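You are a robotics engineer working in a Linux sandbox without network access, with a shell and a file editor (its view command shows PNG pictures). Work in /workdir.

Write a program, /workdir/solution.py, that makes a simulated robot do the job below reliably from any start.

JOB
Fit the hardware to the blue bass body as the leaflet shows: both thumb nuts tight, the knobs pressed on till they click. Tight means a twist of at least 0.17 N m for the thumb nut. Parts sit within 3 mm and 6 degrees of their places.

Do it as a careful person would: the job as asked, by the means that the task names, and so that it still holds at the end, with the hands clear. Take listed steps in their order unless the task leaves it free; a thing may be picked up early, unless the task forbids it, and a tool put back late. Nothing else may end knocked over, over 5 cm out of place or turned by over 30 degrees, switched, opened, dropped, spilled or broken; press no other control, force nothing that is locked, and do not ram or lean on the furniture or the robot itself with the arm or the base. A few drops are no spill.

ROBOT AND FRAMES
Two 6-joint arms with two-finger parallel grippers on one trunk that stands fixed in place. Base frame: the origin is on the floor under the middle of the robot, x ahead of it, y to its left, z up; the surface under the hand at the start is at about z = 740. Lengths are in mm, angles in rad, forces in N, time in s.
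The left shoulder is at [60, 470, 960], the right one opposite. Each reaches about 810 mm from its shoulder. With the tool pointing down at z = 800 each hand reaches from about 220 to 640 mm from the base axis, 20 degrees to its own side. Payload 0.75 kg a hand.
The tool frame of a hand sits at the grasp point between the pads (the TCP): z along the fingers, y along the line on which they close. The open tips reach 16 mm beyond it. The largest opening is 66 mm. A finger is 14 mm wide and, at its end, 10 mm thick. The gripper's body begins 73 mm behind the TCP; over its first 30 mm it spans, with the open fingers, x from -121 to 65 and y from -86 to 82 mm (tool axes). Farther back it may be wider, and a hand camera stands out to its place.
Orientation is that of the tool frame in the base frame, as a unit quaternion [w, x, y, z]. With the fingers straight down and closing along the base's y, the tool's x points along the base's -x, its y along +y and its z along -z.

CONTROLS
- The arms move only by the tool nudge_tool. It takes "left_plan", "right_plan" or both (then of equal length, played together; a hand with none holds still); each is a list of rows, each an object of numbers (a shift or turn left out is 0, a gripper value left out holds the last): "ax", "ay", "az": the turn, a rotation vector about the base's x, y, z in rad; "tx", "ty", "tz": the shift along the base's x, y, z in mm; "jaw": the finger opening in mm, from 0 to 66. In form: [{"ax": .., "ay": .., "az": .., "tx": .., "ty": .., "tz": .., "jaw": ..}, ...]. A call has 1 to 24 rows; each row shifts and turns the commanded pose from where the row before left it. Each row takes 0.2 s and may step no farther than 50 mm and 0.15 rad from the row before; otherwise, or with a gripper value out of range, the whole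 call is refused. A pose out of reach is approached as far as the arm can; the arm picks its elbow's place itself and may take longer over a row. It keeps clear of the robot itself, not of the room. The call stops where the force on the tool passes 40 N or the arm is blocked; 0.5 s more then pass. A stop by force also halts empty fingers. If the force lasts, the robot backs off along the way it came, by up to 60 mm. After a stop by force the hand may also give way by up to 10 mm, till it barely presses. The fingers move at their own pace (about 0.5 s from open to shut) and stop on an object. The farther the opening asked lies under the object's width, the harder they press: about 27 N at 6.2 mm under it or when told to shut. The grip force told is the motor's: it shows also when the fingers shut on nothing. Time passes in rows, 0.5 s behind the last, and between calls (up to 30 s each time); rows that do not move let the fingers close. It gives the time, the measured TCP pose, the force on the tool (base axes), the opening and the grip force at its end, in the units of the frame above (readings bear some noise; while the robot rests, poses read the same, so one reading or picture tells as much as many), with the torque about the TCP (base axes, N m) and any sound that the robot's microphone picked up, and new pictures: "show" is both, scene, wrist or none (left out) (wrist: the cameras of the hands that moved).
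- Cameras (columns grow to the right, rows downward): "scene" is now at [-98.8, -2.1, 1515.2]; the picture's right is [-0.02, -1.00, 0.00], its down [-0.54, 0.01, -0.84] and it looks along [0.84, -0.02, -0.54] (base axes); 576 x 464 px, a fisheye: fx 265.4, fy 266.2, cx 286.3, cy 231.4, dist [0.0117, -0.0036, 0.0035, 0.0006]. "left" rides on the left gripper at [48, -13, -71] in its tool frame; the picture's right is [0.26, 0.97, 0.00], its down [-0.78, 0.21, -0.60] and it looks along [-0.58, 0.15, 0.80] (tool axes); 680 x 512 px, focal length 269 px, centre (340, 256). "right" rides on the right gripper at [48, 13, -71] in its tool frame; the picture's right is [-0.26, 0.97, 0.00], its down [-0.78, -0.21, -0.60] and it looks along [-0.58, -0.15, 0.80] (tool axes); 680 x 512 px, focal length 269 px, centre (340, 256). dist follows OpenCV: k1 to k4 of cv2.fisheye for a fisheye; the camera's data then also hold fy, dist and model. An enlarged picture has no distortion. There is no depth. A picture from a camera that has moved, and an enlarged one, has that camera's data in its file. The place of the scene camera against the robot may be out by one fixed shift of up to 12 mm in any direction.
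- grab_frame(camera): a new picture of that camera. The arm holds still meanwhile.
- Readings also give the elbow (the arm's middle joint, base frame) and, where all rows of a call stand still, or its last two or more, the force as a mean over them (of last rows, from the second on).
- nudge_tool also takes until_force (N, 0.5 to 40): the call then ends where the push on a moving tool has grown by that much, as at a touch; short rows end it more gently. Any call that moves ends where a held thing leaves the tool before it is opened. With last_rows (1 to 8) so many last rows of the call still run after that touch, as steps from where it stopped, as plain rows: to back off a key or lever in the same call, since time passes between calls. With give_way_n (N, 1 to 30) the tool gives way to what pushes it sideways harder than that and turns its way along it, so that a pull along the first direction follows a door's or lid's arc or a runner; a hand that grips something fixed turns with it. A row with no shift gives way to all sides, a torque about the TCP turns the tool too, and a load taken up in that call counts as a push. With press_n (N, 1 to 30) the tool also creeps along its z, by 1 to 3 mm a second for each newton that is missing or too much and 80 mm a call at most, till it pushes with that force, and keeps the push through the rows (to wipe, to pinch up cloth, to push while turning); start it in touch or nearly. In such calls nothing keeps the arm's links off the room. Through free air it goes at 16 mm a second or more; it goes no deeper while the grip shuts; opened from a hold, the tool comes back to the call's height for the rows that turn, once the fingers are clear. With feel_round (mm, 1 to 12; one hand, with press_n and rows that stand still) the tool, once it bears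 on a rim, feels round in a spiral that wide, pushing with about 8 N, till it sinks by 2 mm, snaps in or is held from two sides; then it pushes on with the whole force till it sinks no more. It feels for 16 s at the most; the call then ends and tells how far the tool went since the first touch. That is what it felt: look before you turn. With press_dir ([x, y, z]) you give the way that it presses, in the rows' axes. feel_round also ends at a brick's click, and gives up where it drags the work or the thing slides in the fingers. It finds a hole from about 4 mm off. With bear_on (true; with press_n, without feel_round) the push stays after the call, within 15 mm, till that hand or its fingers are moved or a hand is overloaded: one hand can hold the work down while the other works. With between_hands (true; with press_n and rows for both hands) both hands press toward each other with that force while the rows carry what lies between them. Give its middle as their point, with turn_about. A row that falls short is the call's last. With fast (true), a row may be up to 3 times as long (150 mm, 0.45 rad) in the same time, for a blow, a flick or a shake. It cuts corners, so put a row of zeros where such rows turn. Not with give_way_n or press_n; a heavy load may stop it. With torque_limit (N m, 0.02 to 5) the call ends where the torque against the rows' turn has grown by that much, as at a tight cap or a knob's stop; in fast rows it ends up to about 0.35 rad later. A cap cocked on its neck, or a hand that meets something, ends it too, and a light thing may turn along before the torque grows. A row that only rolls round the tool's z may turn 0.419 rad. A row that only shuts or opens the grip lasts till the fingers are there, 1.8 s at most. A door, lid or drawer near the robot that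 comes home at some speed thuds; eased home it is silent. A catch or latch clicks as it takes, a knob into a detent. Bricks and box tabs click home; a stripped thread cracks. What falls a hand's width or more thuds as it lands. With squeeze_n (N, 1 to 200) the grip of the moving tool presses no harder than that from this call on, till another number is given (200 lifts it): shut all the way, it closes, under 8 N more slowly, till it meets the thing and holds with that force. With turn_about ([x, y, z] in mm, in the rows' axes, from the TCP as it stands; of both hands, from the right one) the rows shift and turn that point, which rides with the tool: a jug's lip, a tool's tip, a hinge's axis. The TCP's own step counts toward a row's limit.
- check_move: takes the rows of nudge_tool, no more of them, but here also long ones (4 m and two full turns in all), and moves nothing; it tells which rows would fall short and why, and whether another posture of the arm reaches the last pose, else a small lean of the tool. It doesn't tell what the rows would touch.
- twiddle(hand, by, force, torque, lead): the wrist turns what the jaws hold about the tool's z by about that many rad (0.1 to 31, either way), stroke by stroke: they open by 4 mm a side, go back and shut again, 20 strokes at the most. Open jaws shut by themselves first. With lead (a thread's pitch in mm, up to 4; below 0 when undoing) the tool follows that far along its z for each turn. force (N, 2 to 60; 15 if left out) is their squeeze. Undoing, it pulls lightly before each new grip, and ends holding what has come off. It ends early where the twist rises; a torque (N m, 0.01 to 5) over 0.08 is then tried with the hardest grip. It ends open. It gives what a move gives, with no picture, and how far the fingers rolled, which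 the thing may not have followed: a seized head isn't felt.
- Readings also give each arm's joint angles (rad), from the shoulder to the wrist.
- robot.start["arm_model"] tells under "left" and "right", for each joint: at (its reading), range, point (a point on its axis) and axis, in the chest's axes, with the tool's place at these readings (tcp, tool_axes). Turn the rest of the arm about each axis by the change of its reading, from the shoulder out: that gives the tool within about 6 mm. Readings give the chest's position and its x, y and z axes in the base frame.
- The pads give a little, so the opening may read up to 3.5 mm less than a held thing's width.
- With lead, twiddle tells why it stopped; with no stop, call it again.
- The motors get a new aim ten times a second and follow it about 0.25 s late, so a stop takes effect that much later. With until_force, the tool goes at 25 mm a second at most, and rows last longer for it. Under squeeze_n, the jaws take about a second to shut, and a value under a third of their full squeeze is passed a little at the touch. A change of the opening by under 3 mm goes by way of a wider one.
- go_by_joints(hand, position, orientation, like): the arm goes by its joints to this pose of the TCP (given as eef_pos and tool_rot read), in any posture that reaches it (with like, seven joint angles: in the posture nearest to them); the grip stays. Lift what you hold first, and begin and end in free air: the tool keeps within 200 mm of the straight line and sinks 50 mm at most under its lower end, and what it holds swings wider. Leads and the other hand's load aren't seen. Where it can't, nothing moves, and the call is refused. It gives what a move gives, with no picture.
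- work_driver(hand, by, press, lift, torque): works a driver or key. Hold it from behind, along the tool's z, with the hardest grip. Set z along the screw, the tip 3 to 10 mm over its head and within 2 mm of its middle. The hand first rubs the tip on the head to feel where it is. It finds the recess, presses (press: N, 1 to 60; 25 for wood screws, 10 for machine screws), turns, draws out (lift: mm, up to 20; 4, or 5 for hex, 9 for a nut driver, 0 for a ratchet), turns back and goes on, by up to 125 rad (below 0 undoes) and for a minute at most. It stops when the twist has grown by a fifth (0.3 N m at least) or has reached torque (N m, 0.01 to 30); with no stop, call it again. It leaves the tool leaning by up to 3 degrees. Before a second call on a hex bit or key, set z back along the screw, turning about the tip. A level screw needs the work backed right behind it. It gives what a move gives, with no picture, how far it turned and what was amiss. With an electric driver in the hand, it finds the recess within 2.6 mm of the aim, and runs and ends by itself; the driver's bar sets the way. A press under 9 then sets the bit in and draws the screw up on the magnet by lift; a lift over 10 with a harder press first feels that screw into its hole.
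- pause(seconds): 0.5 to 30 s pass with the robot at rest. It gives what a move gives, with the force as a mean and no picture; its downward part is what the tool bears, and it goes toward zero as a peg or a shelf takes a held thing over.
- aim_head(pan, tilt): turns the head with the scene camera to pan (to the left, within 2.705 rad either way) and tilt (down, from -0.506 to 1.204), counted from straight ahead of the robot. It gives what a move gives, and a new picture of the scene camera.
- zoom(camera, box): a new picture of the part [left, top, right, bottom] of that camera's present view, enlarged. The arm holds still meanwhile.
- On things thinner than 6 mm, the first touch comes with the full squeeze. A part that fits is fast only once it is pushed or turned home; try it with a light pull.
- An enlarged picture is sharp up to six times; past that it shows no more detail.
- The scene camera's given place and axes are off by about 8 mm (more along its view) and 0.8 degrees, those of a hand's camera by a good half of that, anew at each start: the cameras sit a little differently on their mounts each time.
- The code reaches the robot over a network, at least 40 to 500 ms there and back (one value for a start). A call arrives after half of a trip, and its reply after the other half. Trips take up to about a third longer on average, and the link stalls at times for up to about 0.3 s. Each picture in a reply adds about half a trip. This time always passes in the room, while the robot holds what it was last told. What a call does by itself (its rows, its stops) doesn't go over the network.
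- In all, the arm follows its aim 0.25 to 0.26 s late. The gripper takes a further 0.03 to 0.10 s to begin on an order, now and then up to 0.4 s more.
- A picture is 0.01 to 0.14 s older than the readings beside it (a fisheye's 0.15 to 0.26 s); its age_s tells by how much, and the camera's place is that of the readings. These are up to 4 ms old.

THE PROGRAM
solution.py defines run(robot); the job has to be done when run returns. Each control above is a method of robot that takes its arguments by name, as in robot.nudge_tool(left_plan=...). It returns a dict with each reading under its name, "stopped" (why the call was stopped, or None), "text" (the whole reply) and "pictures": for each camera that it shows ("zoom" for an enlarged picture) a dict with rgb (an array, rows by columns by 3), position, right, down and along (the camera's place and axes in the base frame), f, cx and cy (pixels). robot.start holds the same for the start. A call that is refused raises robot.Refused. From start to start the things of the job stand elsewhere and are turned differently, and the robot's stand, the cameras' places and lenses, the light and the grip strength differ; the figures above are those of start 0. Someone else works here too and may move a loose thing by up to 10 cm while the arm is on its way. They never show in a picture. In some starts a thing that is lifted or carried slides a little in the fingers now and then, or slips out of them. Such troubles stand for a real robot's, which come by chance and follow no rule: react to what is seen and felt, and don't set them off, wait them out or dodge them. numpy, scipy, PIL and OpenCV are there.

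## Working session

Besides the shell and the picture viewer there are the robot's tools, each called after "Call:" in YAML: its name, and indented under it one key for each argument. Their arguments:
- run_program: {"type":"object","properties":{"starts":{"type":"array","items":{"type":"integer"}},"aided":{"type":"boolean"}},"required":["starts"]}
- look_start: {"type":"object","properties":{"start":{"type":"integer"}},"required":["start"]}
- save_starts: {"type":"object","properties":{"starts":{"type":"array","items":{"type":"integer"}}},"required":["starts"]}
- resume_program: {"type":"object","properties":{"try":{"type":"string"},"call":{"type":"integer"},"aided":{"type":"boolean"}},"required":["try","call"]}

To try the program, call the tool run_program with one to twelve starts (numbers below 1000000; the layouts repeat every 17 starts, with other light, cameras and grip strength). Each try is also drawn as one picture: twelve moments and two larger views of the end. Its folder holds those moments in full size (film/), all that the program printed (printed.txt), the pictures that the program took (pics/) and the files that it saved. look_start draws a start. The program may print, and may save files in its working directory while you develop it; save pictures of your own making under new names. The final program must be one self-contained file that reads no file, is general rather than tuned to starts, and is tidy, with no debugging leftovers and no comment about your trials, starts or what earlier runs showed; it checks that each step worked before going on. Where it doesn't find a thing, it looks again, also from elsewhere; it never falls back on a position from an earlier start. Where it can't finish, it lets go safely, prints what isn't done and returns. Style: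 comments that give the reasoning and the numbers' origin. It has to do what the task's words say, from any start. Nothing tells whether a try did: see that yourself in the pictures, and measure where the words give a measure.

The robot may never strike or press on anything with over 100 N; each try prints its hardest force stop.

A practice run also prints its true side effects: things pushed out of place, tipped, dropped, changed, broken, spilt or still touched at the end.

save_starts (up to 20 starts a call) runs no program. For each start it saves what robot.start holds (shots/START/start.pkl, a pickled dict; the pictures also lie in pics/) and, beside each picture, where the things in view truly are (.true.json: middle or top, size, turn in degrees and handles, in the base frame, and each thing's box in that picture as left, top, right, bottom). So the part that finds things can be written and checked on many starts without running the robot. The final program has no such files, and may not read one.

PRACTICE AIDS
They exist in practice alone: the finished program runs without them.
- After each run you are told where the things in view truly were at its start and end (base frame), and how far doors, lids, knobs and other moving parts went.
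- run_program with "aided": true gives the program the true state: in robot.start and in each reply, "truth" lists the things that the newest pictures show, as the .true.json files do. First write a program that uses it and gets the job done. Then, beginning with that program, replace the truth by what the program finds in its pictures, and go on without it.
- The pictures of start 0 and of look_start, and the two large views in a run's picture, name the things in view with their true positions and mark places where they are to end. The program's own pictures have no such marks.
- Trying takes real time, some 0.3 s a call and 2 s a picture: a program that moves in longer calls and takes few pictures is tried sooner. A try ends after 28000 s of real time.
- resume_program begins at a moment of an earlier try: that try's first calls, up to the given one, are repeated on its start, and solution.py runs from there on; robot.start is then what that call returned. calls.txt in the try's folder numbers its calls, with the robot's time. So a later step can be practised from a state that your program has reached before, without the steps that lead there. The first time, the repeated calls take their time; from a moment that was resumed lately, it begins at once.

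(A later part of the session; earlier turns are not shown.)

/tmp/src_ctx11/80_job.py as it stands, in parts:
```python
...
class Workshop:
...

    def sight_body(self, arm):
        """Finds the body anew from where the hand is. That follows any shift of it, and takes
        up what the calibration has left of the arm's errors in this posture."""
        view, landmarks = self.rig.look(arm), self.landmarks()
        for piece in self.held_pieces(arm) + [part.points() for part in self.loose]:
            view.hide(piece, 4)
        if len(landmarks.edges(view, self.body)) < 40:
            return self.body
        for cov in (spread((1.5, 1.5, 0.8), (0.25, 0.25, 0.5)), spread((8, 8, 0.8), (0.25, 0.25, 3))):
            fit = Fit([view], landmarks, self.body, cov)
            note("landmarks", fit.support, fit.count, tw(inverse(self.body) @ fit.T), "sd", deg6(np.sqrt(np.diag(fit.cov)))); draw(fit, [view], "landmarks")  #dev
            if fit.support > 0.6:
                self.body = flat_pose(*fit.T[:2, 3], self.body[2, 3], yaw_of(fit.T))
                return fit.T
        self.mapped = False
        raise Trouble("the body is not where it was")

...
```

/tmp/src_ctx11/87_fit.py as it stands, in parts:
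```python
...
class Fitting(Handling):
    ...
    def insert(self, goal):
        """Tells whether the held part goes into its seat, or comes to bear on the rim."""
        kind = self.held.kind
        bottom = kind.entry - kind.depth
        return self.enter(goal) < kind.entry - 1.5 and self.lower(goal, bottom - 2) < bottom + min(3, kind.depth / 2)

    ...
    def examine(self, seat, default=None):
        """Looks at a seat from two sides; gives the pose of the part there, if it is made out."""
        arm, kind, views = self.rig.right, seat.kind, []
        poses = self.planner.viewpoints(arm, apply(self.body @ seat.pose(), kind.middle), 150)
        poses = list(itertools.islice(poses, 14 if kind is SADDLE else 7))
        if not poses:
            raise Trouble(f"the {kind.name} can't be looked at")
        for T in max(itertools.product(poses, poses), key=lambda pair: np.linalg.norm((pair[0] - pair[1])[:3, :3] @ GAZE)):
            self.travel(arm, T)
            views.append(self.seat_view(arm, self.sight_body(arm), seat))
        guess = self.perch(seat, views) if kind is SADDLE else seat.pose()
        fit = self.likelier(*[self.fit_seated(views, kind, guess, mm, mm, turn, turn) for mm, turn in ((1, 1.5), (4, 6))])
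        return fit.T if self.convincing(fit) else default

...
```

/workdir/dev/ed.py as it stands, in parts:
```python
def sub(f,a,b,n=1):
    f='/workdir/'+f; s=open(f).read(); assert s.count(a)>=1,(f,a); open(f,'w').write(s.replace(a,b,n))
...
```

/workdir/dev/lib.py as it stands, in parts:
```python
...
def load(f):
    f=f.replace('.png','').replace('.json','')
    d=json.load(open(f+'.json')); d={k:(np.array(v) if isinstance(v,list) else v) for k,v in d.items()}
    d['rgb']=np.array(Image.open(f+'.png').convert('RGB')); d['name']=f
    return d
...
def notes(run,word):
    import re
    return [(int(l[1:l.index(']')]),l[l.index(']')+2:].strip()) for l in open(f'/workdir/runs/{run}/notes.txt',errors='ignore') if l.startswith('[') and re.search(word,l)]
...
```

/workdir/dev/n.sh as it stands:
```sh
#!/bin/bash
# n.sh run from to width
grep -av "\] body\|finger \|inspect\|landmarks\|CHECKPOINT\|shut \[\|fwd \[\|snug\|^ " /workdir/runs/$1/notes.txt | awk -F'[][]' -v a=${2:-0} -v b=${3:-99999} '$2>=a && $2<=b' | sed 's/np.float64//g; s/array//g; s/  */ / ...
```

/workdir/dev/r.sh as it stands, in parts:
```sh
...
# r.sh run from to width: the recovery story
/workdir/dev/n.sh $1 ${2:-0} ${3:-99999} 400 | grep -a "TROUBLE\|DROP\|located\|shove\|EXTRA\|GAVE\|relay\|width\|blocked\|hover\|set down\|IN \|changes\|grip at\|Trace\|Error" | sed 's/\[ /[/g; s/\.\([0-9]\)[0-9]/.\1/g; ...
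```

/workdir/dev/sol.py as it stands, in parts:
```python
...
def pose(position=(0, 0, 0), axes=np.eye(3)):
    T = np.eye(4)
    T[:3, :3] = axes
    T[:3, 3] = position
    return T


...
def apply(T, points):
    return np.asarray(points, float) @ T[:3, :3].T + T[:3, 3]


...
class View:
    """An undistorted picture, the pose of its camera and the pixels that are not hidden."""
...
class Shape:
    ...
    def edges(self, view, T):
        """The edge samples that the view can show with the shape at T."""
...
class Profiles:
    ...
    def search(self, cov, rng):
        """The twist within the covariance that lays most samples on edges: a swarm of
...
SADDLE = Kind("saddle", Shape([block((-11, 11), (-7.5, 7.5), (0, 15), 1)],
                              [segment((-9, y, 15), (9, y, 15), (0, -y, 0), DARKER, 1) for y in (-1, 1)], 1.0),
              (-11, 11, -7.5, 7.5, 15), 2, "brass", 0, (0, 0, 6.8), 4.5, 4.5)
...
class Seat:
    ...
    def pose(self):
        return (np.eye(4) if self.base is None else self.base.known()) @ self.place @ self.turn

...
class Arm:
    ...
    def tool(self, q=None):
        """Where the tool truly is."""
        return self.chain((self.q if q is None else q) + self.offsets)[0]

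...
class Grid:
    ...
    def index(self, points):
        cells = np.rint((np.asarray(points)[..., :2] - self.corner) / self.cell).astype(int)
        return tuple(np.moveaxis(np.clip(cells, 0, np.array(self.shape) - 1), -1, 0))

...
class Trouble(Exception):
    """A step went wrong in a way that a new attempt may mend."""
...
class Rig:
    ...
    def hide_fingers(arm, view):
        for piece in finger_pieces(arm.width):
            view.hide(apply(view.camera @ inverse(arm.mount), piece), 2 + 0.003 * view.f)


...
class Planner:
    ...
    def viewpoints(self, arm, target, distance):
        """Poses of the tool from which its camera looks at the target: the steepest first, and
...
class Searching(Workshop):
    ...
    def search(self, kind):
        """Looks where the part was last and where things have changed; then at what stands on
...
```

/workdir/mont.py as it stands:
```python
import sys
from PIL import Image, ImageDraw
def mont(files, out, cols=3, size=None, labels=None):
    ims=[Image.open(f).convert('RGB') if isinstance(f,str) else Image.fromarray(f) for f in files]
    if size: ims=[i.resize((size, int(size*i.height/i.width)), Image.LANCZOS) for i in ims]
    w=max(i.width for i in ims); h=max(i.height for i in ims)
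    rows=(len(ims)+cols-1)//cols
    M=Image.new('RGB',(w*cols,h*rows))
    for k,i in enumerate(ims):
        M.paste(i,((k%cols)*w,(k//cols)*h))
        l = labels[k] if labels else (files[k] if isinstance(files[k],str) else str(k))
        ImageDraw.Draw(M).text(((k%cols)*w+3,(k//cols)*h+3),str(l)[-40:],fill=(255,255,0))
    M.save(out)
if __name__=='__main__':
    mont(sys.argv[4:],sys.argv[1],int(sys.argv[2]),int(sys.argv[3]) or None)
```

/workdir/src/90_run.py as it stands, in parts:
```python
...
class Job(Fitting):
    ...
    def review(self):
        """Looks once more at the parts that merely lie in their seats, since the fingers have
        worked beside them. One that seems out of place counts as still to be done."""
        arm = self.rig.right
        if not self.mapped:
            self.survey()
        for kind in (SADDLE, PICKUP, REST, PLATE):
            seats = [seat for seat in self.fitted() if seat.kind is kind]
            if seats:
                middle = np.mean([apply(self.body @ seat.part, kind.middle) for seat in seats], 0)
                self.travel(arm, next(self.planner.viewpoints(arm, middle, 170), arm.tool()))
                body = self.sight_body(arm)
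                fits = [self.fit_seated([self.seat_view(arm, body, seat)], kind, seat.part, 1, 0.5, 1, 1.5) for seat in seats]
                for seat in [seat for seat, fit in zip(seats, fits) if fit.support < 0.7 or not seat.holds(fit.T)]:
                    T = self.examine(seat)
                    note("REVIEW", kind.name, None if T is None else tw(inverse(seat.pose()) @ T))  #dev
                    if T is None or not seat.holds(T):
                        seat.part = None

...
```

View /workdir/pics/m.png

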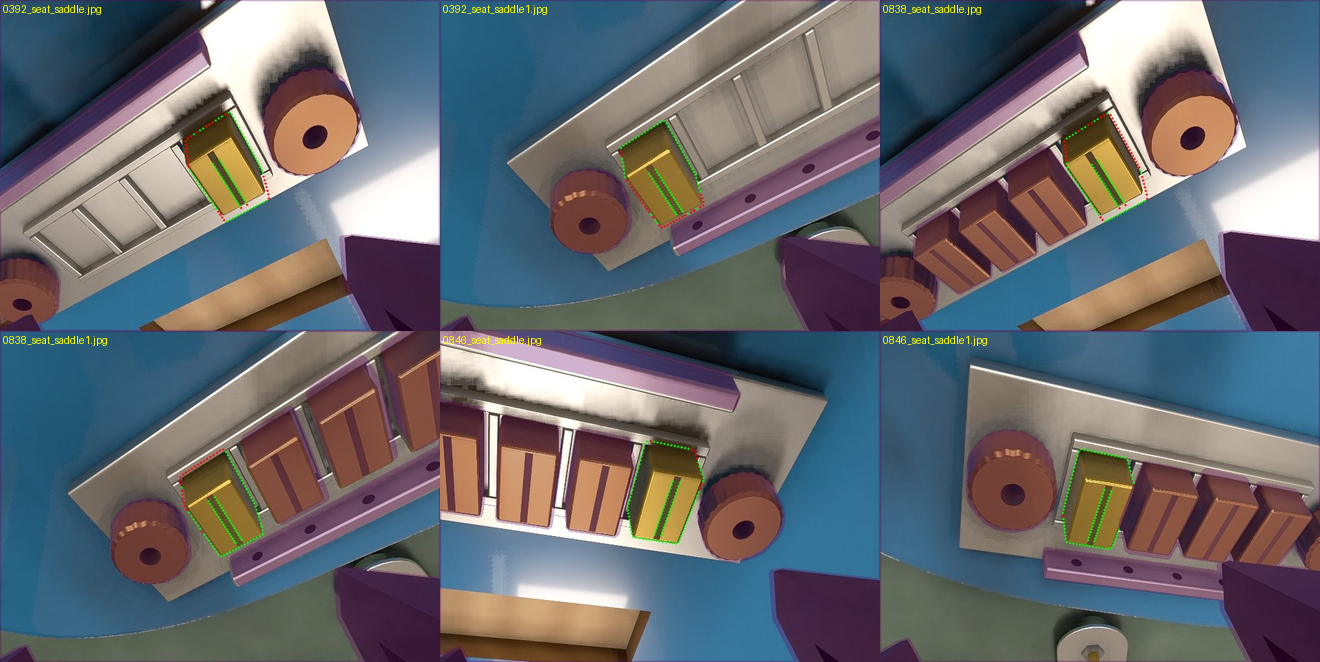

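```bash
cd /workdir && python3 - <<'E'
import re,glob,collections
c=collections.Counter()
for f in sorted(glob.glob('/workdir/runs/02[69]_*/notes.txt')):
    L=[l for l in open(f,errors='ignore') if l.startswith('[')]
    n=lambda l:int(l[1:l.index(']')])
    lm=[n(l) for l in L if '] landmarks' in l]
    for i,l in enumerate(L):
        if '] RESULT' in l and 'knob' not in l:
            k=n(l); kind=re.search(r'RESULT ([a-z ]+)',l).group(1).strip()
            c[kind,(k-1) in lm, any(k-7<=x<=k-3 for x in lm)]+=1
for k in sorted(c): print(k,c[k])
E
for s in 88 91 92; do echo "== $s"; n=$(grep -a "TROUBLE" runs/029_start$s/notes.txt | sed 's/^\[\([0-9]*\)\].*/\1/' | tr '\n' ' '); for k in $n; do dev/n.sh 029_start$s $((k-14)) $((k)) 190 | tail -6; echo; done; done
```

```text
('battery', True, True) 16
('bridge', True, True) 16
('control plate', True, False) 2
('control plate', True, True) 14
('pickup', True, False) 1
('pickup', True, True) 31
('saddle', False, True) 12
('saddle', True, True) 53
('thumb nut', False, True) 32
('thumb nut', True, True) 32
('thumb rest', False, True) 4
('thumb rest', True, True) 12
== 88
[132] RESULT bridge [ 0.64 -0.1 0.17 0.44 0.24 -0.03]
[136] direct thumb nut [ 376.78 -439.08 740.17 0. 0. 90. ] 0.0 0.0
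[138] hover thumb nut [0.79] 89 [ 0.2 -0.31 -0.82 0.09 0.14 -0. ]
[141] grip at [ 0.12 -0.44 0.13 0.01 -0.22 -0.28]
[142] width 0.1 25.9
[142] TROUBLE thumb nut the fingers missed it

[326] seated thumb nut 0.84 189 [ 0.03 0.24 0.24 1.11 0.12 -0. ] sd [0.1 0.07 0.07 0.32 0.41 0.06]
[326] RESULT thumb nut [-0.02 0.2 0.24 0.92 0.29 -0. ]
[330] direct saddle [ 616.64 -138.92 740.17 0. 0. 91.93] 2.67 6.71
[332] hover saddle [0.99] 115 [ 0.07 -0.5 -0.17 0.37 -0.03 0.44]
[337] blocked [-2.83 -1.42 -7.21 -0.05 0.33 0.29] [ 0.06 1.49 6.31 3.45 -3.11 2.39]
[338] TROUBLE saddle something is in the hand's way

== 91
[268] held thumb nut 0.93 78 [-0.1 0.9 0.88 -0.6 -0.13 0.01] 23.0
[268] held thumb nut 0.93 78 [-0.11 1.08 1.09 -0.42 -0.17 0.53] 23.0
[268] slip [ 1.64 0.13 -0.63] [ 0.03 -0.61 -0.01]
[270] lined up [ 0.33 -0.24 -0.41 -0.39 -0.62 -0.52]
[271] ! nudge_tool stopped in row 5 (right hand): the force on the tool passed its limit at 40 N (the readings are from after the stop); the commanded pose is now the measured one []
[271] TROUBLE thumb nut stopped in row 5 (right hand): the force on the tool passed its limit at 40 N (the readings are from after the stop); the commanded pose is now the measured one

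== 92
[134] RESULT bridge [ 0.84 -0.72 0.64 0.24 0.48 0.01]
[138] direct thumb nut [ 289.27 -524.49 740.41 0. 0. 90. ] 0.0 0.0
[140] hover thumb nut [0.88] 98 [-0.6 -0.2 -0.26 0.23 0.05 -0. ]
[144] grip at [ 0.5 -0.09 0.9 -0.15 -0.5 0.24]
[145] width 0.1 26.3
[145] TROUBLE thumb nut the fingers missed it
```

```bash
cd /workdir && sed -n 1,135p src/20_edges.py
```

```text
# ---------------------------------------------------------------------------
# Pictures, and fitting the edges of a known shape to them
# ---------------------------------------------------------------------------

# Signed edge detectors: weights on the steps of log red, green and blue from the
# outside of an outline to its inside. ANY takes a step of whatever colour.
ANY = (0.0, 0.0, 0.0)
DARKER = (-0.58, -0.58, -0.58)
LIGHTER = (0.58, 0.58, 0.58)
WARMER = (0.7, 0.0, -0.7)


def picture_pose(picture):
    axes = np.stack([picture["right"], picture["down"], picture["along"]], 1)
    u, _, vt = np.linalg.svd(axes)
    return pose(picture["position"], u @ vt)


class View:
    """An undistorted picture, the pose of its camera and the pixels that are not hidden."""

    def __init__(self, picture, camera):
        self.rgb = np.ascontiguousarray(picture["rgb"])
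        self.f = float(picture["f"])
        self.centre = np.array([picture["cx"], picture["cy"]], float)
        self.camera = camera
        self.smooth = cv2.GaussianBlur(self.rgb.astype(np.float32), (0, 0), 0.7)
        self.open = np.zeros(self.rgb.shape[:2], np.uint8)
        self.open[2:-2, 2:-2] = 1

    def project(self, points):
        """Pixel coordinates (whole numbers at the pixels' middles) and depths."""
        local = apply(inverse(self.camera), points)
        depth = local[..., 2]
        return self.centre - 0.5 + self.f * local[..., :2] / np.maximum(depth, 1)[..., None], depth

    def on_level(self, pixels, z):
        """Where the rays through these pixels meet the level z."""
        plane = (np.asarray(pixels, float) - self.centre + 0.5) / self.f
        rays = np.concatenate([plane, np.ones_like(plane[..., :1])], -1) @ self.camera[:3, :3].T
        eye = self.camera[:3, 3]
        return eye + rays * ((z - eye[2]) / np.minimum(rays[..., 2], -1e-3))[..., None]

    def cover(self, image, points, margin=0):
        """Clears in `image` what the convex hull of the points covers."""
        pixels, depth = self.project(points)
        if (depth > 1).sum() >= 3:
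            hull = cv2.convexHull(np.clip(pixels[depth > 1], -2e4, 2e4).round().astype(np.int32))
            cv2.fillConvexPoly(image, hull, 0)
            if margin >= 1:
                cv2.polylines(image, [hull], True, 0, int(2 * margin))

    def hide(self, points, margin=0):
        self.cover(self.open, points, margin)

    def shows(self, points):
        pixels, depth = self.project(points)
        return (depth > 1) & (sample(self.open, pixels, cv2.INTER_NEAREST) > 0)


def edge_map(view, tolerance):
    """For each pixel and each of eight directions, whether an edge crosses that direction within
    so many pixels: from -1 for none to 1 for a strong one, and 0 where the view is hidden."""
    down, right = np.gradient(np.log(view.smooth + 12), axis=(0, 1))
    steps = np.dstack([np.linalg.norm(right * np.cos(angle) + down * np.sin(angle), axis=2)
                       for angle in np.arange(8) * np.pi / 8])
    steps *= steps > 0.9 * steps.max(2, keepdims=True)
    size = 2 * round(tolerance) + 1
    steps = ndimage.maximum_filter(steps, (size, size, 1))
    return (steps - 0.05) / (steps + 0.05) * view.open[..., None]


def sample(image, pixels, how=cv2.INTER_LINEAR):
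    """Values of the image at pixels of any array shape; zero outside."""
    flat = np.clip(pixels, -1e4, 1e4).astype(np.float32).reshape(-1, 2)
    if not len(flat):
        return np.zeros(pixels.shape[:-1] + image.shape[2:], image.dtype)
    grid = np.pad(flat, ((0, -len(flat) % 256), (0, 0))).reshape(-1, 256, 2)
    values = cv2.remap(image, grid, None, how).reshape((-1,) + image.shape[2:])
    return values[:len(flat)].reshape(pixels.shape[:-1] + image.shape[2:])


def segment(a, b, inward, detector=ANY, step=1.5):
    """Edge samples along a straight line: rows of point, direction, inward, detector."""
    a, b = np.array(a, float), np.array(b, float)
    count = max(2, round(np.linalg.norm(b - a) / step))
    points = a + (np.arange(count)[:, None] + 0.5) / count * (b - a)
    return np.c_[points, np.tile(np.r_[unit(b - a), inward, detector], (count, 1))]


def rectangle(x, y, z, length, width, detector=ANY, step=1.5):
    """Edge samples round a level rectangle, its very corners left out."""
    a, b, rows = length / 2, width / 2, []
    for s in (-1, 1):
        rows.append(segment((x + s * a, y - b + 0.5, z), (x + s * a, y + b - 0.5, z), (-s, 0, 0), detector, step))
        rows.append(segment((x - a + 0.5, y + s * b, z), (x + a - 0.5, y + s * b, z), (0, -s, 0), detector, step))
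    return np.vstack(rows)


def ring(x, y, z, radius, count=24):
    angle = np.arange(count) * 2 * np.pi / count
    return np.c_[x + radius * np.cos(angle), y + radius * np.sin(angle), np.full(count, float(z))]


def circle(x, y, z, radius, detector=ANY, count=16):
    points = ring(x, y, z, radius, count)
    inward = unit([x, y, z] - points)
    return np.c_[points, np.cross(inward, (0, 0, 1)), inward, np.tile(detector, (count, 1))]


def moved(T, rows):
    """Edge samples taken from the frame of T to the frame that T is given in."""
    R = T[:3, :3].T
    return np.c_[apply(T, rows[:, :3]), rows[:, 3:6] @ R, rows[:, 6:9] @ R, rows[:, 9:]]


def turned(profile, x=0.0, y=0.0, count=48):
    """Vertices of a convex solid of revolution from (radius, z) pairs."""
    return np.vstack([ring(x, y, z, radius, count) for radius, z in profile])


def block(xs, ys, zs, rounding=0.0):
    """Vertices of a box whose edges are rounded."""
    if not rounding:
        return corners(xs, ys, zs)
    inner = corners(*[(low + rounding, high - rounding) for low, high in (xs, ys, zs)])
    ball = unit(corners((0, 0.4, 1), (0, 0.4, 1), (0, 0.4, 1))[1:])
    return np.vstack([c + rounding * ball * np.sign(c - inner.mean(0)) for c in inner])


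class Shape:
    """Convex pieces, which give the outline from any side, and marks on faces that look up.
    Screens are pieces that only hide; what lies under the floor is sunk out of sight.
    `step` is the spacing of the samples along the outline, for all pieces or for each."""
```

```bash
cd /workdir && python3 - <<'E'
import pickle
L=pickle.load(open('runs/029_start91/log.pkl','rb'))
print(type(L),len(L))
import numpy as np
calls=L['calls'] if isinstance(L,dict) else L
for i in range(266,273):
    c=calls[i]
    try:
        print(i+1,c[0],{k:(len(v) if isinstance(v,list) else v) for k,v in c[1].items()},c[2].get('right_eef_pos'),c[2].get('right_ft_force'),c[2].get('right_wrist_torque'))
        if 'right_plan' in c[1] and i>=269: print('   ',[(round(r.get('tx',0),1),round(r.get('ty',0),1),round(r.get('tz',0),1)) for r in c[1]['right_plan']])
    except Exception as e: print(e,c[:1])
E
dev/n.sh 029_start91 255 300 170 | head -30
```

```text
<class 'list'> 988
267 nudge_tool {'right_plan': 8} [491.6, -287.4, 846.9] [10.9, 4.4, -3.4] [-0.11, 0.16, -0.01]
268 grab_frame {'camera': 'right'} None None None
269 zoom {'camera': 'right', 'box': 4} None None None
270 nudge_tool {'right_plan': 4} [492.5, -287.4, 819.3] [2.8, 1.2, 4.1] [0.01, 0.22, -0.01]
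    [(-1.8, -0.6, -21.3), (-0.1, 0.1, -7.3), (-0.1, 0.1, -7.3), (-0.1, 0.1, -7.3)]
271 nudge_tool {'right_plan': 1} [491.2, -286.9, 818.3] [-4.9, -1.2, 1.3] [0.03, -0.23, 0.05]
    [(1.3, 0.3, 1.5)]
272 nudge_tool {'right_plan': 5} [490.6, -288.0, 814.9] [-1.2, 0.3, -1.3] [0.08, -0.19, -0.03]
    [(-0.1, -0.1, -1.1), (-0.4, -0.2, -1.6), (-0.4, -0.2, -1.6), (-0.4, -0.2, -1.6), (-0.4, -0.2, -1.6)]
273 nudge_tool {'right_plan': 6} [488.9, -289.0, 845.9] [-0.2, -0.5, -6.3] [0.06, -0.19, 0.02]
    [(2.7, 1.2, 14.1), (-0.2, -0.1, 5.9), (-0.2, -0.1, 5.9), (-0.2, -0.1, 5.9), (-0.2, -0.1, 5.9), (-0.2, -0.1, 5.9)]
[257] direct thumb nut [ 639.46 -521.28 739.54 0. 0. 180. ] 0.0 0.72
[259] hover thumb nut [0.79] 88 [ 0.58 -0.78 -0.62 0.13 -0. 0. ]
[263] grip at [-0.79 -0.61 -0.63 0.31 -0.35 -0.02]
[264] width 23.2 27.8
[268] held thumb nut 0.93 78 [-0.1 0.9 0.88 -0.6 -0.13 0.01] 23.0
[268] held thumb nut 0.93 78 [-0.11 1.08 1.09 -0.42 -0.17 0.53] 23.0
[268] slip [ 1.64 0.13 -0.63] [ 0.03 -0.61 -0.01]
[270] lined up [ 0.33 -0.24 -0.41 -0.39 -0.62 -0.52]
[271] ! nudge_tool stopped in row 5 (right hand): the force on the tool passed its limit at 40 N (the readings are from after the stop); the commanded pose is now the mea
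[271] TROUBLE thumb nut stopped in row 5 (right hand): the force on the tool passed its limit at 40 N (the readings are from after the stop); the commanded pose is now th
[274] held thumb nut 0.94 79 [-0.06 0.23 0.17 0.59 0.22 0.02] 23.0
[274] held thumb nut 0.95 80 [-0.14 0.31 0.26 0.75 0.54 0.41] 23.0
[276] set down [ 0.24 -0.83 -0.23 0.16 -0. -0.01]
[283] direct thumb nut [ 439.76 -579.17 739.54 0. 0. 150.01] 0.0 5.15
[285] hover thumb nut [0.81] 91 [ 0.23 -1.53 -0.43 0.14 -0.05 0. ]
[288] grip at [-0.09 0.37 -0.79 -0.02 0.2 -0.14]
[289] width 23.4 27.7
[293] held thumb nut 0.95 83 [-0.43 0.95 0.43 0.08 -0.1 0.01] 23.4
[293] held thumb nut 0.93 81 [-0.35 1.15 0.65 0.26 -0.8 0.43] 23.4
[293] slip [ 0.74 0.08 -0.41] [-0.13 0.02 -0.01]
[295] lined up [-0.29 0.4 -0.95 -0.16 -0.05 0.18]
[296] dipped [-0.4 2.29 5.08 -0.14 -0.04 -0.04]
[297] dipped [-0.5 2.3 4.95 -0.16 -0.09 -0.02]
[298] first stroke [-0.48 0.91 4.33 -0.28 -0.03 97.03]
[299] pulled [ 0.95 1.14 4.88 -0.63 -0.3 96.94]
[299] IN thumb nut 0
```

```bash
cd /workdir && cat > /tmp/e3.py <<'E'
import sys; sys.path.insert(0,'/workdir/dev')
from ed import *
sub('src/80_job.py','''    def sight_body(self, arm):''','''    def outlooks(self, arm, target, distance, count):
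        """Some viewpoints for a place on the body. If they can, they have its landmarks in sight too,
        for without these the camera's place is known to 2 mm only."""
        landmarks = self.landmarks()

        def oriented(T):
            view = View(self.rig.lenses[arm.side], T @ arm.mount)
            self.rig.hide_fingers(arm, view)
            return len(landmarks.edges(view, self.body)) > 80

        poses = list(itertools.islice(self.planner.viewpoints(arm, target, distance), 3 * count))
        if not poses:
            raise Trouble("it can't be looked at")
        return (list(filter(oriented, poses)) or poses)[:count]

    def sight_body(self, arm):''')
sub('src/87_fit.py','''        poses = self.planner.viewpoints(arm, apply(self.body @ seat.pose(), kind.middle), 150)
        poses = list(itertools.islice(poses, 14 if kind is SADDLE else 7))
        if not poses:
            raise Trouble(f"the {kind.name} can't be looked at")
''','''        poses = self.outlooks(arm, apply(self.body @ seat.pose(), kind.middle), 150, 14 if kind is SADDLE else 7)
''')
sub('src/90_run.py','''next(self.planner.viewpoints(arm, middle, 170), arm.tool()))''','''self.outlooks(arm, middle, 170, 5)[0])''')
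E
python3 /tmp/e3.py; dev/r.sh 029_start93 495 816 170
```

```text
[498] relay left 25.5 8.4 [260 -20 740.9 0 0 120 ] tilt -30.0 lands 0.0 0
[501] hover saddle [0.7] 82 [0.6 -0.9 -0.6 -0.0 0.0 -0.0]
[504] grip at [-0.7 -0.6 0.2 0.0 0.1 -0.2]
[505] width 20.9 30.2
[511] set down [-0.1 -1.8 0.6 -0.3 -0.4 0.0]
[521] hover saddle [0.5] 64 [0.7 1.4 -0.1 0.1 0.1 -0.0]
[524] grip at [-0.3 -0.5 -0.3 -0.0 -0.3 -0.1]
[525] width 20.7 30.2
[527] TROUBLE saddle stopped in row 8 (right hand): the held thing left the tool; the commanded pose is now the measured one
[535] located saddle 125 103 lie 3 [405.6 -125.6 772.3 67.9 68.3 -70.7] [(20, 4), (16, 4), (-10, 1)]
[542] located saddle 113 126 lie 5 [400.3 -129.1 784.5 -125.5 125.2 -4.3] [(-17, 5), (-18, 2), (-19, 1)]
[546] changes [(0.5, ([285, -57, 748])), (1.0, ([312, 46, 790])), (0.4, ([289, -72, 748]))]
[553] located saddle 236 71 lie 2 [277.8 -59.9 745.9 -81.2 45.9 -49.5 ] [(164, 5), (158, 1), (154, 1)]
[560] located saddle 85 151 lie 1 [322.3 23.4 778.3 89.7 -85.4 -49.9] [(-67, 2), (-73, 5), (-73, 5)]
[566] located saddle 203 28 lie 5 [284.8 -55.0 754.0 -153.1 91.7 -2.9] [(171, 5), (145, 1), (143, 1)]
[571] relay left 24.9 10.7 [280 -40 740.9 0 0 -80 ] tilt 0.0 lands 180.0 5
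[573] hover saddle [0.5] 43 [-0.2 -1.2 0.0 -0.0 -0.1 0.1]
[581] grip at [-0.4 -0.4 0.8 0.3 0.2 -0.1]
[582] width 20.7 30.0
[588] set down [-1.5 -1.0 0.8 0.1 -0.1 -0.1]
[599] located saddle 207 30 lie 5 [278.5 -40.2 752.9 112.0 135.5 3.7] [(151, 2), (145, 1), (143, 1)]
[603] relay right 18.8 7.6 [360 -220 782.9 0 0 60 ] tilt -10.0 lands 120.0 1
[605] hover saddle [0.4] 38 [0.1 0.1 0.0 0.0 -0.0 0.4]
[605] TROUBLE saddle it is no longer where it was
[612] located saddle 202 37 lie 5 [279.7 -39.4 754.4 114.9 138.0 -0.1] [(164, 1), (159, 2), (135, 2)]
[616] relay left 27.1 7.6 [280 -20 740.9 0 0 100 ] tilt 0.0 lands 180.0 5
[618] hover saddle [0.5] 43 [0.2 1.8 0.1 -0.2 0.0 0.2 ]
[621] grip at [-0.5 0.6 -0.4 0.2 -0.3 0.1]
[622] width 20.6 30.0
[627] set down [-0.8 0.1 0.0 0.1 0.0 -0.0]
[637] located saddle 204 34 lie 5 [278.5 -19.6 754.1 -137.7 115.2 -0.5 ] [(165, 5), (134, 2), (132, 1)]
[641] relay right 25.3 7.5 [420 -560 740.9 0 0 0 ] tilt 0.0 lands 180.0 5
[643] hover saddle [0.5] 43 [0.0 -0.0 0.1 0.1 -0.0 0.2]
[650] grip at [-0.5 -0.2 0.0 0.1 -0.1 0.2]
[651] width 20.9 30.5
[658] set down [0.9 -1.2 0.5 0.1 0.0 0 ]
[668] located saddle 230 13 lie 5 [418.8 -558.5 756.1 179.8 0.6 0.3] [(217, 1), (217, 2), (217, 5)]
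[672] relay right 20.5 6.5 [320 -180 782.9 0 0 80 ] tilt -24.0 lands 108.0 2
[674] hover saddle [0.7] 55 [-0.2 -0.2 -0.0 -0.0 -0.3 0.2 ]
[677] grip at [0.6 -0.2 0.2 -0.0 -0.3 -0.1 ]
[678] width 21.0 30.2
[687] set down [1.1 1.1 1.1 0.1 -0.9 -0.3]
[697] located saddle 232 43 lie 2 [310.0 -180.1 788.8 -65.1 74.5 -75.1] [(183, 1), (181, 2), (179, 5)]
[702] relay right 12.6 6.5 [400 -540 740.9 0 0 -160 ] tilt 40.0 lands 18.0 0
[705] hover saddle [0.6] 82 [-0.5 0.5 -0.1 -0.2 0.5 0.0]
[711] grip at [0.8 0.0 -0.0 -0.0 -0.3 0.3]
[712] width 21.1 30.3
[720] set down [1.2 0.3 0.9 0.6 0.2 0.2]
[730] located saddle 222 19 lie 5 [399.4 -539.3 755.3 177.5 29.3 1.2] [(199, 1), (195, 2), (193, 1)]
[734] relay right 29.9 6.8 [400 -540 740.9 0 -0 180 ] tilt -30.0 lands 108.0 2
[736] hover saddle [0.4] 34 [0.9 -0.0 0.1 0.0 0.1 1.5]
[736] TROUBLE saddle it is no longer where it was
[744] located saddle 226 15 lie 5 [399.2 -539.2 755.2 -177.5 -29.3 -1.4] [(207, 5), (199, 2), (197, 2)]
[748] relay right 18.8 7.1 [320 -180 782.9 0 0 60 ] tilt -30.0 lands 108.0 2
[750] hover saddle [0.5] 38 [0.7 0.9 0.0 -0 -0 -0.5]
[753] grip at [0.6 -0.6 0.0 0.1 -0.2 -0.0]
[754] width 20.9 30.4
[759] set down [0.5 1.4 0.3 -0.0 -0.4 -0.2]
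[769] located saddle 283 29 lie 2 [324.9 -188.2 789.2 -80.3 -49.6 48.1] [(254, 1), (252, 1), (226, 5)]
[773] relay right 11.7 8.9 [360 -220 782.9 0 0 0 ] tilt 20.0 lands 30.0 0
[775] hover saddle [0.9] 114 [-0.5 0.4 -0.4 -0.8 0.1 0.0]
[778] grip at [-0.1 0.8 0.3 0.1 0.1 0.2]
[779] width 20.6 30.1
[786] set down [-0.7 0.2 1.6 -0.4 0.0 0.1]
[796] located saddle 328 17 lie 0 [360.2 -225.7 781.3 0.7 1.3 -179.9] [(303, 0), (218, 5), (218, 5)]
[802] hover saddle [0.8] 98 [-0.4 -0.1 -0.3 0.3 0.1 -0.2]
[805] grip at [0.4 0.2 0.8 0.0 -0.3 0.1]
[806] width 21.0 29.8
[815] IN saddle 0
```

```bash
cd /workdir/runs/029_start93/fits; python3 /workdir/mont.py /workdir/pics/m.png 3 440 0521_hover_saddle.jpg 0573_hover_saddle.jpg 0605_hover_saddle.jpg 0643_hover_saddle.jpg 0705_hover_saddle.jpg 0736_hover_saddle.jpg; sed -n 135,316p /workdir/src/20_edges.py
```

```text
    `step` is the spacing of the samples along the outline, for all pieces or for each."""

    def __init__(self, pieces=(), marks=(), step=1.5, screens=(), floor=-np.inf):
        self.pieces = list(pieces)
        self.marks = np.vstack(marks) if len(marks) else np.zeros((0, 12))
        self.step = np.broadcast_to(step, len(self.pieces))
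        self.screens = list(screens)
        self.floor = floor
        self.points = np.vstack(self.pieces + [self.marks[:, :3]])

    def edges(self, view, T):
        """The edge samples that the view can show with the shape at T."""
        eye = apply(inverse(T), view.camera[:3, 3])
        pixels = [view.project(apply(T, piece))[0].astype(np.float32) for piece in self.pieces + self.screens]
        orders = [cv2.convexHull(p, returnPoints=False).ravel() for p in pixels]
        hulls = [p[order] for p, order in zip(pixels, orders)]
        rows = [self.marks[self.marks[:, 2] < eye[2]] if self.pieces else self.marks]
        for k, piece in enumerate(self.pieces + self.screens):
            # Only a piece that stands above a mark can hide it.
            marks = rows[0]
            covered = within(hulls[k], view.project(apply(T, marks[:, :3]))[0], 2)
            rows[0] = marks[~(covered & (marks[:, 2] < piece[:, 2].max() - 1))]
        for k, piece in enumerate(self.pieces):
            outline = self.outline(piece[orders[k]], piece.mean(0), eye, self.step[k])
            for other, hull in zip(self.pieces + self.screens, hulls):
                if other is not piece:
                    covered = within(hull, view.project(apply(T, outline[:, :3]))[0], 2)
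                    outline = outline[~(covered & (outline[:, 2] < other[:, 2].max() + 2))]
            rows.append(outline)
        rows = np.vstack(rows)
        return rows[view.shows(apply(T, rows[:, :3])) & (rows[:, 2] > self.floor)]

    @staticmethod
    def outline(loop, middle, eye, step):
        sides = np.roll(loop, -1, 0) - loop
        sight = unit(loop - eye)
        lengths = np.linalg.norm(np.cross(sides, sight), axis=1) + 1e-9
        ends = np.cumsum(lengths)
        along = np.arange(step / 2, ends[-1], step)
        k = np.searchsorted(ends, along)
        points = loop[k] + sides[k] * (1 - (ends[k] - along) / lengths[k])[:, None]
        inward = unit(np.cross(sides[k], sight[k]))
        inward *= np.sign(((middle - points) * inward).sum(1))[:, None]
        return np.c_[points, unit(sides[k]), inward, np.zeros_like(points)]


def within(hull, pixels, margin):
    """Which pixels lie in a convex polygon or within the margin of it."""
    sides = unit(np.roll(hull, -1, 0) - hull)
    outward = np.c_[sides[:, 1], -sides[:, 0]]
    outward *= np.sign(((hull - hull.mean(0)) * outward).sum())
    return (pixels @ outward.T - (hull * outward).sum(1) < margin).all(1)


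class Profiles:
    """Colour profiles across the expected edges, and how each edge moves with the pose."""

    def __init__(self, views, shape, T, cov):
        parts = [self.lay_out(view, shape.edges(view, T), T) for view in views]
        self.rows, self.pixels, self.normals, self.J = (np.concatenate(column) for column in zip(*parts))
        self.view_of = np.concatenate([np.full(len(part[0]), k) for k, part in enumerate(parts)])
        self.count = len(self.rows)
        if not self.count:
            return
        self.sigma = np.sqrt(np.einsum("ij,jk,ik->i", self.J, cov, self.J))
        self.reach = int(np.clip(3.2 * np.percentile(self.sigma, 90) + 4, 6, 220))
        offsets = np.arange(-self.reach, self.reach + 1.0)
        colours, shown = [], []
        for view, (_, pixels, normals, _) in zip(views, parts):
            line = pixels[:, None] + offsets[:, None] * normals[:, None]
            aside = 1.2 * normals[:, None, ::-1] * (1, -1)
            colours.append(sum(sample(view.smooth, line + k * aside) for k in (-1, 0, 1)) / 3)
            shown.append(sample(view.open, line, cv2.INTER_NEAREST))
        self.colours = np.concatenate(colours)
        # Steps of the logarithm count alike in light and shade; the 12 grey levels
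        # keep the grain of the darkest parts from counting as edges.
        steps = np.gradient(np.log(self.colours + 12), axis=1)
        detector = self.rows[:, 9:]
        signed = np.einsum("isc,ic->is", steps, detector)
        strength = np.where(detector.any(1)[:, None], np.maximum(signed, 0), np.linalg.norm(steps, axis=2))
        self.strength = strength * ndimage.minimum_filter1d(np.concatenate(shown), 3, axis=1)

    @staticmethod
    def lay_out(view, rows, T):
        points = rows[:, :3]

        def shift(direction):
            return (view.project(apply(T, points + 0.01 * direction))[0] - pixels) / 0.01

        pixels = view.project(apply(T, points))[0]
        normals = unit(shift(rows[:, 3:6]))[:, ::-1] * (1, -1)
        normals *= np.where((shift(rows[:, 6:9]) * normals).sum(1) < 0, -1, 1)[:, None]
        by_shift = np.stack([(shift(axis) * normals).sum(1) for axis in np.eye(3)], 1)
        return rows, pixels, normals, np.c_[by_shift, np.cross(points, by_shift)]

    def search(self, cov, rng):
        """The twist within the covariance that lays most samples on edges: a swarm of
        guesses, thinned and drawn tighter as the edges are sharpened."""
        response = (self.strength / (self.strength + 0.08)).astype(np.float32)
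        root = np.linalg.cholesky(cov)
        pick = np.arange(0, self.count, max(1, self.count // 160))
        response, moves = response[pick], (self.J[pick] @ root).astype(np.float32)
        swarm = 1.3 * rng.standard_normal((3000, 6)).astype(np.float32)
        scale = 0.3
        while True:
            blur = scale * np.median(self.sigma)
            widened = ndimage.maximum_filter1d(response, 2 * int(blur / 2) + 1, axis=1)
            widened = np.pad(ndimage.gaussian_filter1d(widened, max(0.5, blur / 2), axis=1), ((0, 0), (1, 1)))
            index = np.clip(np.rint(swarm @ moves.T) + self.reach + 1, 0, 2 * self.reach + 2).astype(np.intp)
            score = widened[np.arange(len(pick)), index].mean(1) - 0.002 * (swarm ** 2).sum(1)
            swarm = swarm[np.argsort(-score)[:50]]
            if blur < 0.6:
                return root @ swarm[0]
            swarm = np.repeat(swarm, 24, 0) + scale * rng.standard_normal((1200, 6)).astype(np.float32)
            scale *= 0.65

    def nearest_edges(self, window):
        """Offset in pixels to the best edge near each sample, and whether there is one."""
        offsets = np.arange(-self.reach, self.reach + 1.0)
        strength, rows = self.strength, np.arange(self.count)
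        peaks = strength * (strength >= ndimage.maximum_filter1d(strength, 3, axis=1))
        worth = peaks / (peaks + 0.15) * np.exp(-0.5 * (offsets / window) ** 2)
        k = worth[:, 3:-3].argmax(1) + 3
        # The logarithm draws an edge toward its dark side, so its place is taken from the
        # plain colours: it lies where they have gone half of their way.
        local = self.colours[rows[:, None], k[:, None] + np.arange(-3, 4)]
        steps = np.diff(local, axis=1)
        way = unit(local[:, 5] - local[:, 1])
        weight = np.maximum(np.einsum("isc,ic->is", steps, way), 0) ** 2 + 1e-9
        found = offsets[k] + weight @ (np.arange(6) - 2.5) / weight.sum(1)
        return found, peaks[rows, k] > 0.035


def slide(view, edges, shape, T, shifts):
    """How well a shape lies on the view's edge map at each of some shifts from T."""
    middle = pose(np.median(shifts, 0)) @ T
    rows = shape.edges(view, middle)
    every = 1 + len(rows) // 70
    rows, _, normals, _ = Profiles.lay_out(view, rows[::every], middle)
    pixels = view.project(apply(T, rows[:, :3]) + shifts[:, None])[0]
    x, y = np.moveaxis(np.clip(pixels.round(), 0, np.array(edges.shape[1::-1]) - 1).astype(int), 2, 0)
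    directions = np.rint(np.arctan2(normals[:, 1], normals[:, 0]) * 8 / np.pi).astype(int) % 8
    return edges[y, x, directions].sum(1) * every


class Fit:
    """Pose of a shape that best explains the edges in some views, given a guess and its
    covariance (a twist in the shape's frame). `support` is the share of the visible edge
    samples that found an edge; `information` and `pull` are the normal equations."""

    PIXEL_NOISE = 0.8  # generous, as the errors along one edge are not independent

    def __init__(self, views, shape, guess, cov):
        self.T, self.cov, self.support, self.count, self.missed = guess, cov, 0.0, 0, 0
        rng = np.random.default_rng(0)
        for share in (1.0, 0.06):
            profiles = Profiles(views, shape, self.T, share * cov)
            if profiles.count < 12:
                return
            if np.median(profiles.sigma) > 1.0:
                self.T = self.T @ from_twist(profiles.search(share * cov, rng))
        prior = np.linalg.inv(cov)
        for window in (2.5, 1.8, 1.4, 1.2):
            profiles = Profiles(views, shape, self.T, 0 * cov)
            if profiles.count < 12:
                return
            offsets, found = profiles.nearest_edges(window)
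            J, step = profiles.J, np.zeros(6)
            astray = to_twist(inverse(guess) @ self.T)
            for _ in range(4):
                misfit = offsets - J @ step
                weight = found / (1 + (misfit / (0.5 * window)) ** 2) ** 2 / self.PIXEL_NOISE ** 2
                self.information = (J.T * weight) @ J
                step = np.linalg.solve(self.information + prior, J.T @ (weight * offsets) - prior @ astray)
            self.T = self.T @ from_twist(step)
        misfit = offsets - J @ step
        self.pull = J.T @ (weight * misfit)
        self.cov = np.linalg.inv(self.information + prior)
        self.profiles, self.misfit = profiles, misfit
        self.matched = found & (abs(misfit) < 1.3)
        self.support, self.count, self.missed = self.matched.mean(), int(self.matched.sum()), int((~self.matched).sum())
```

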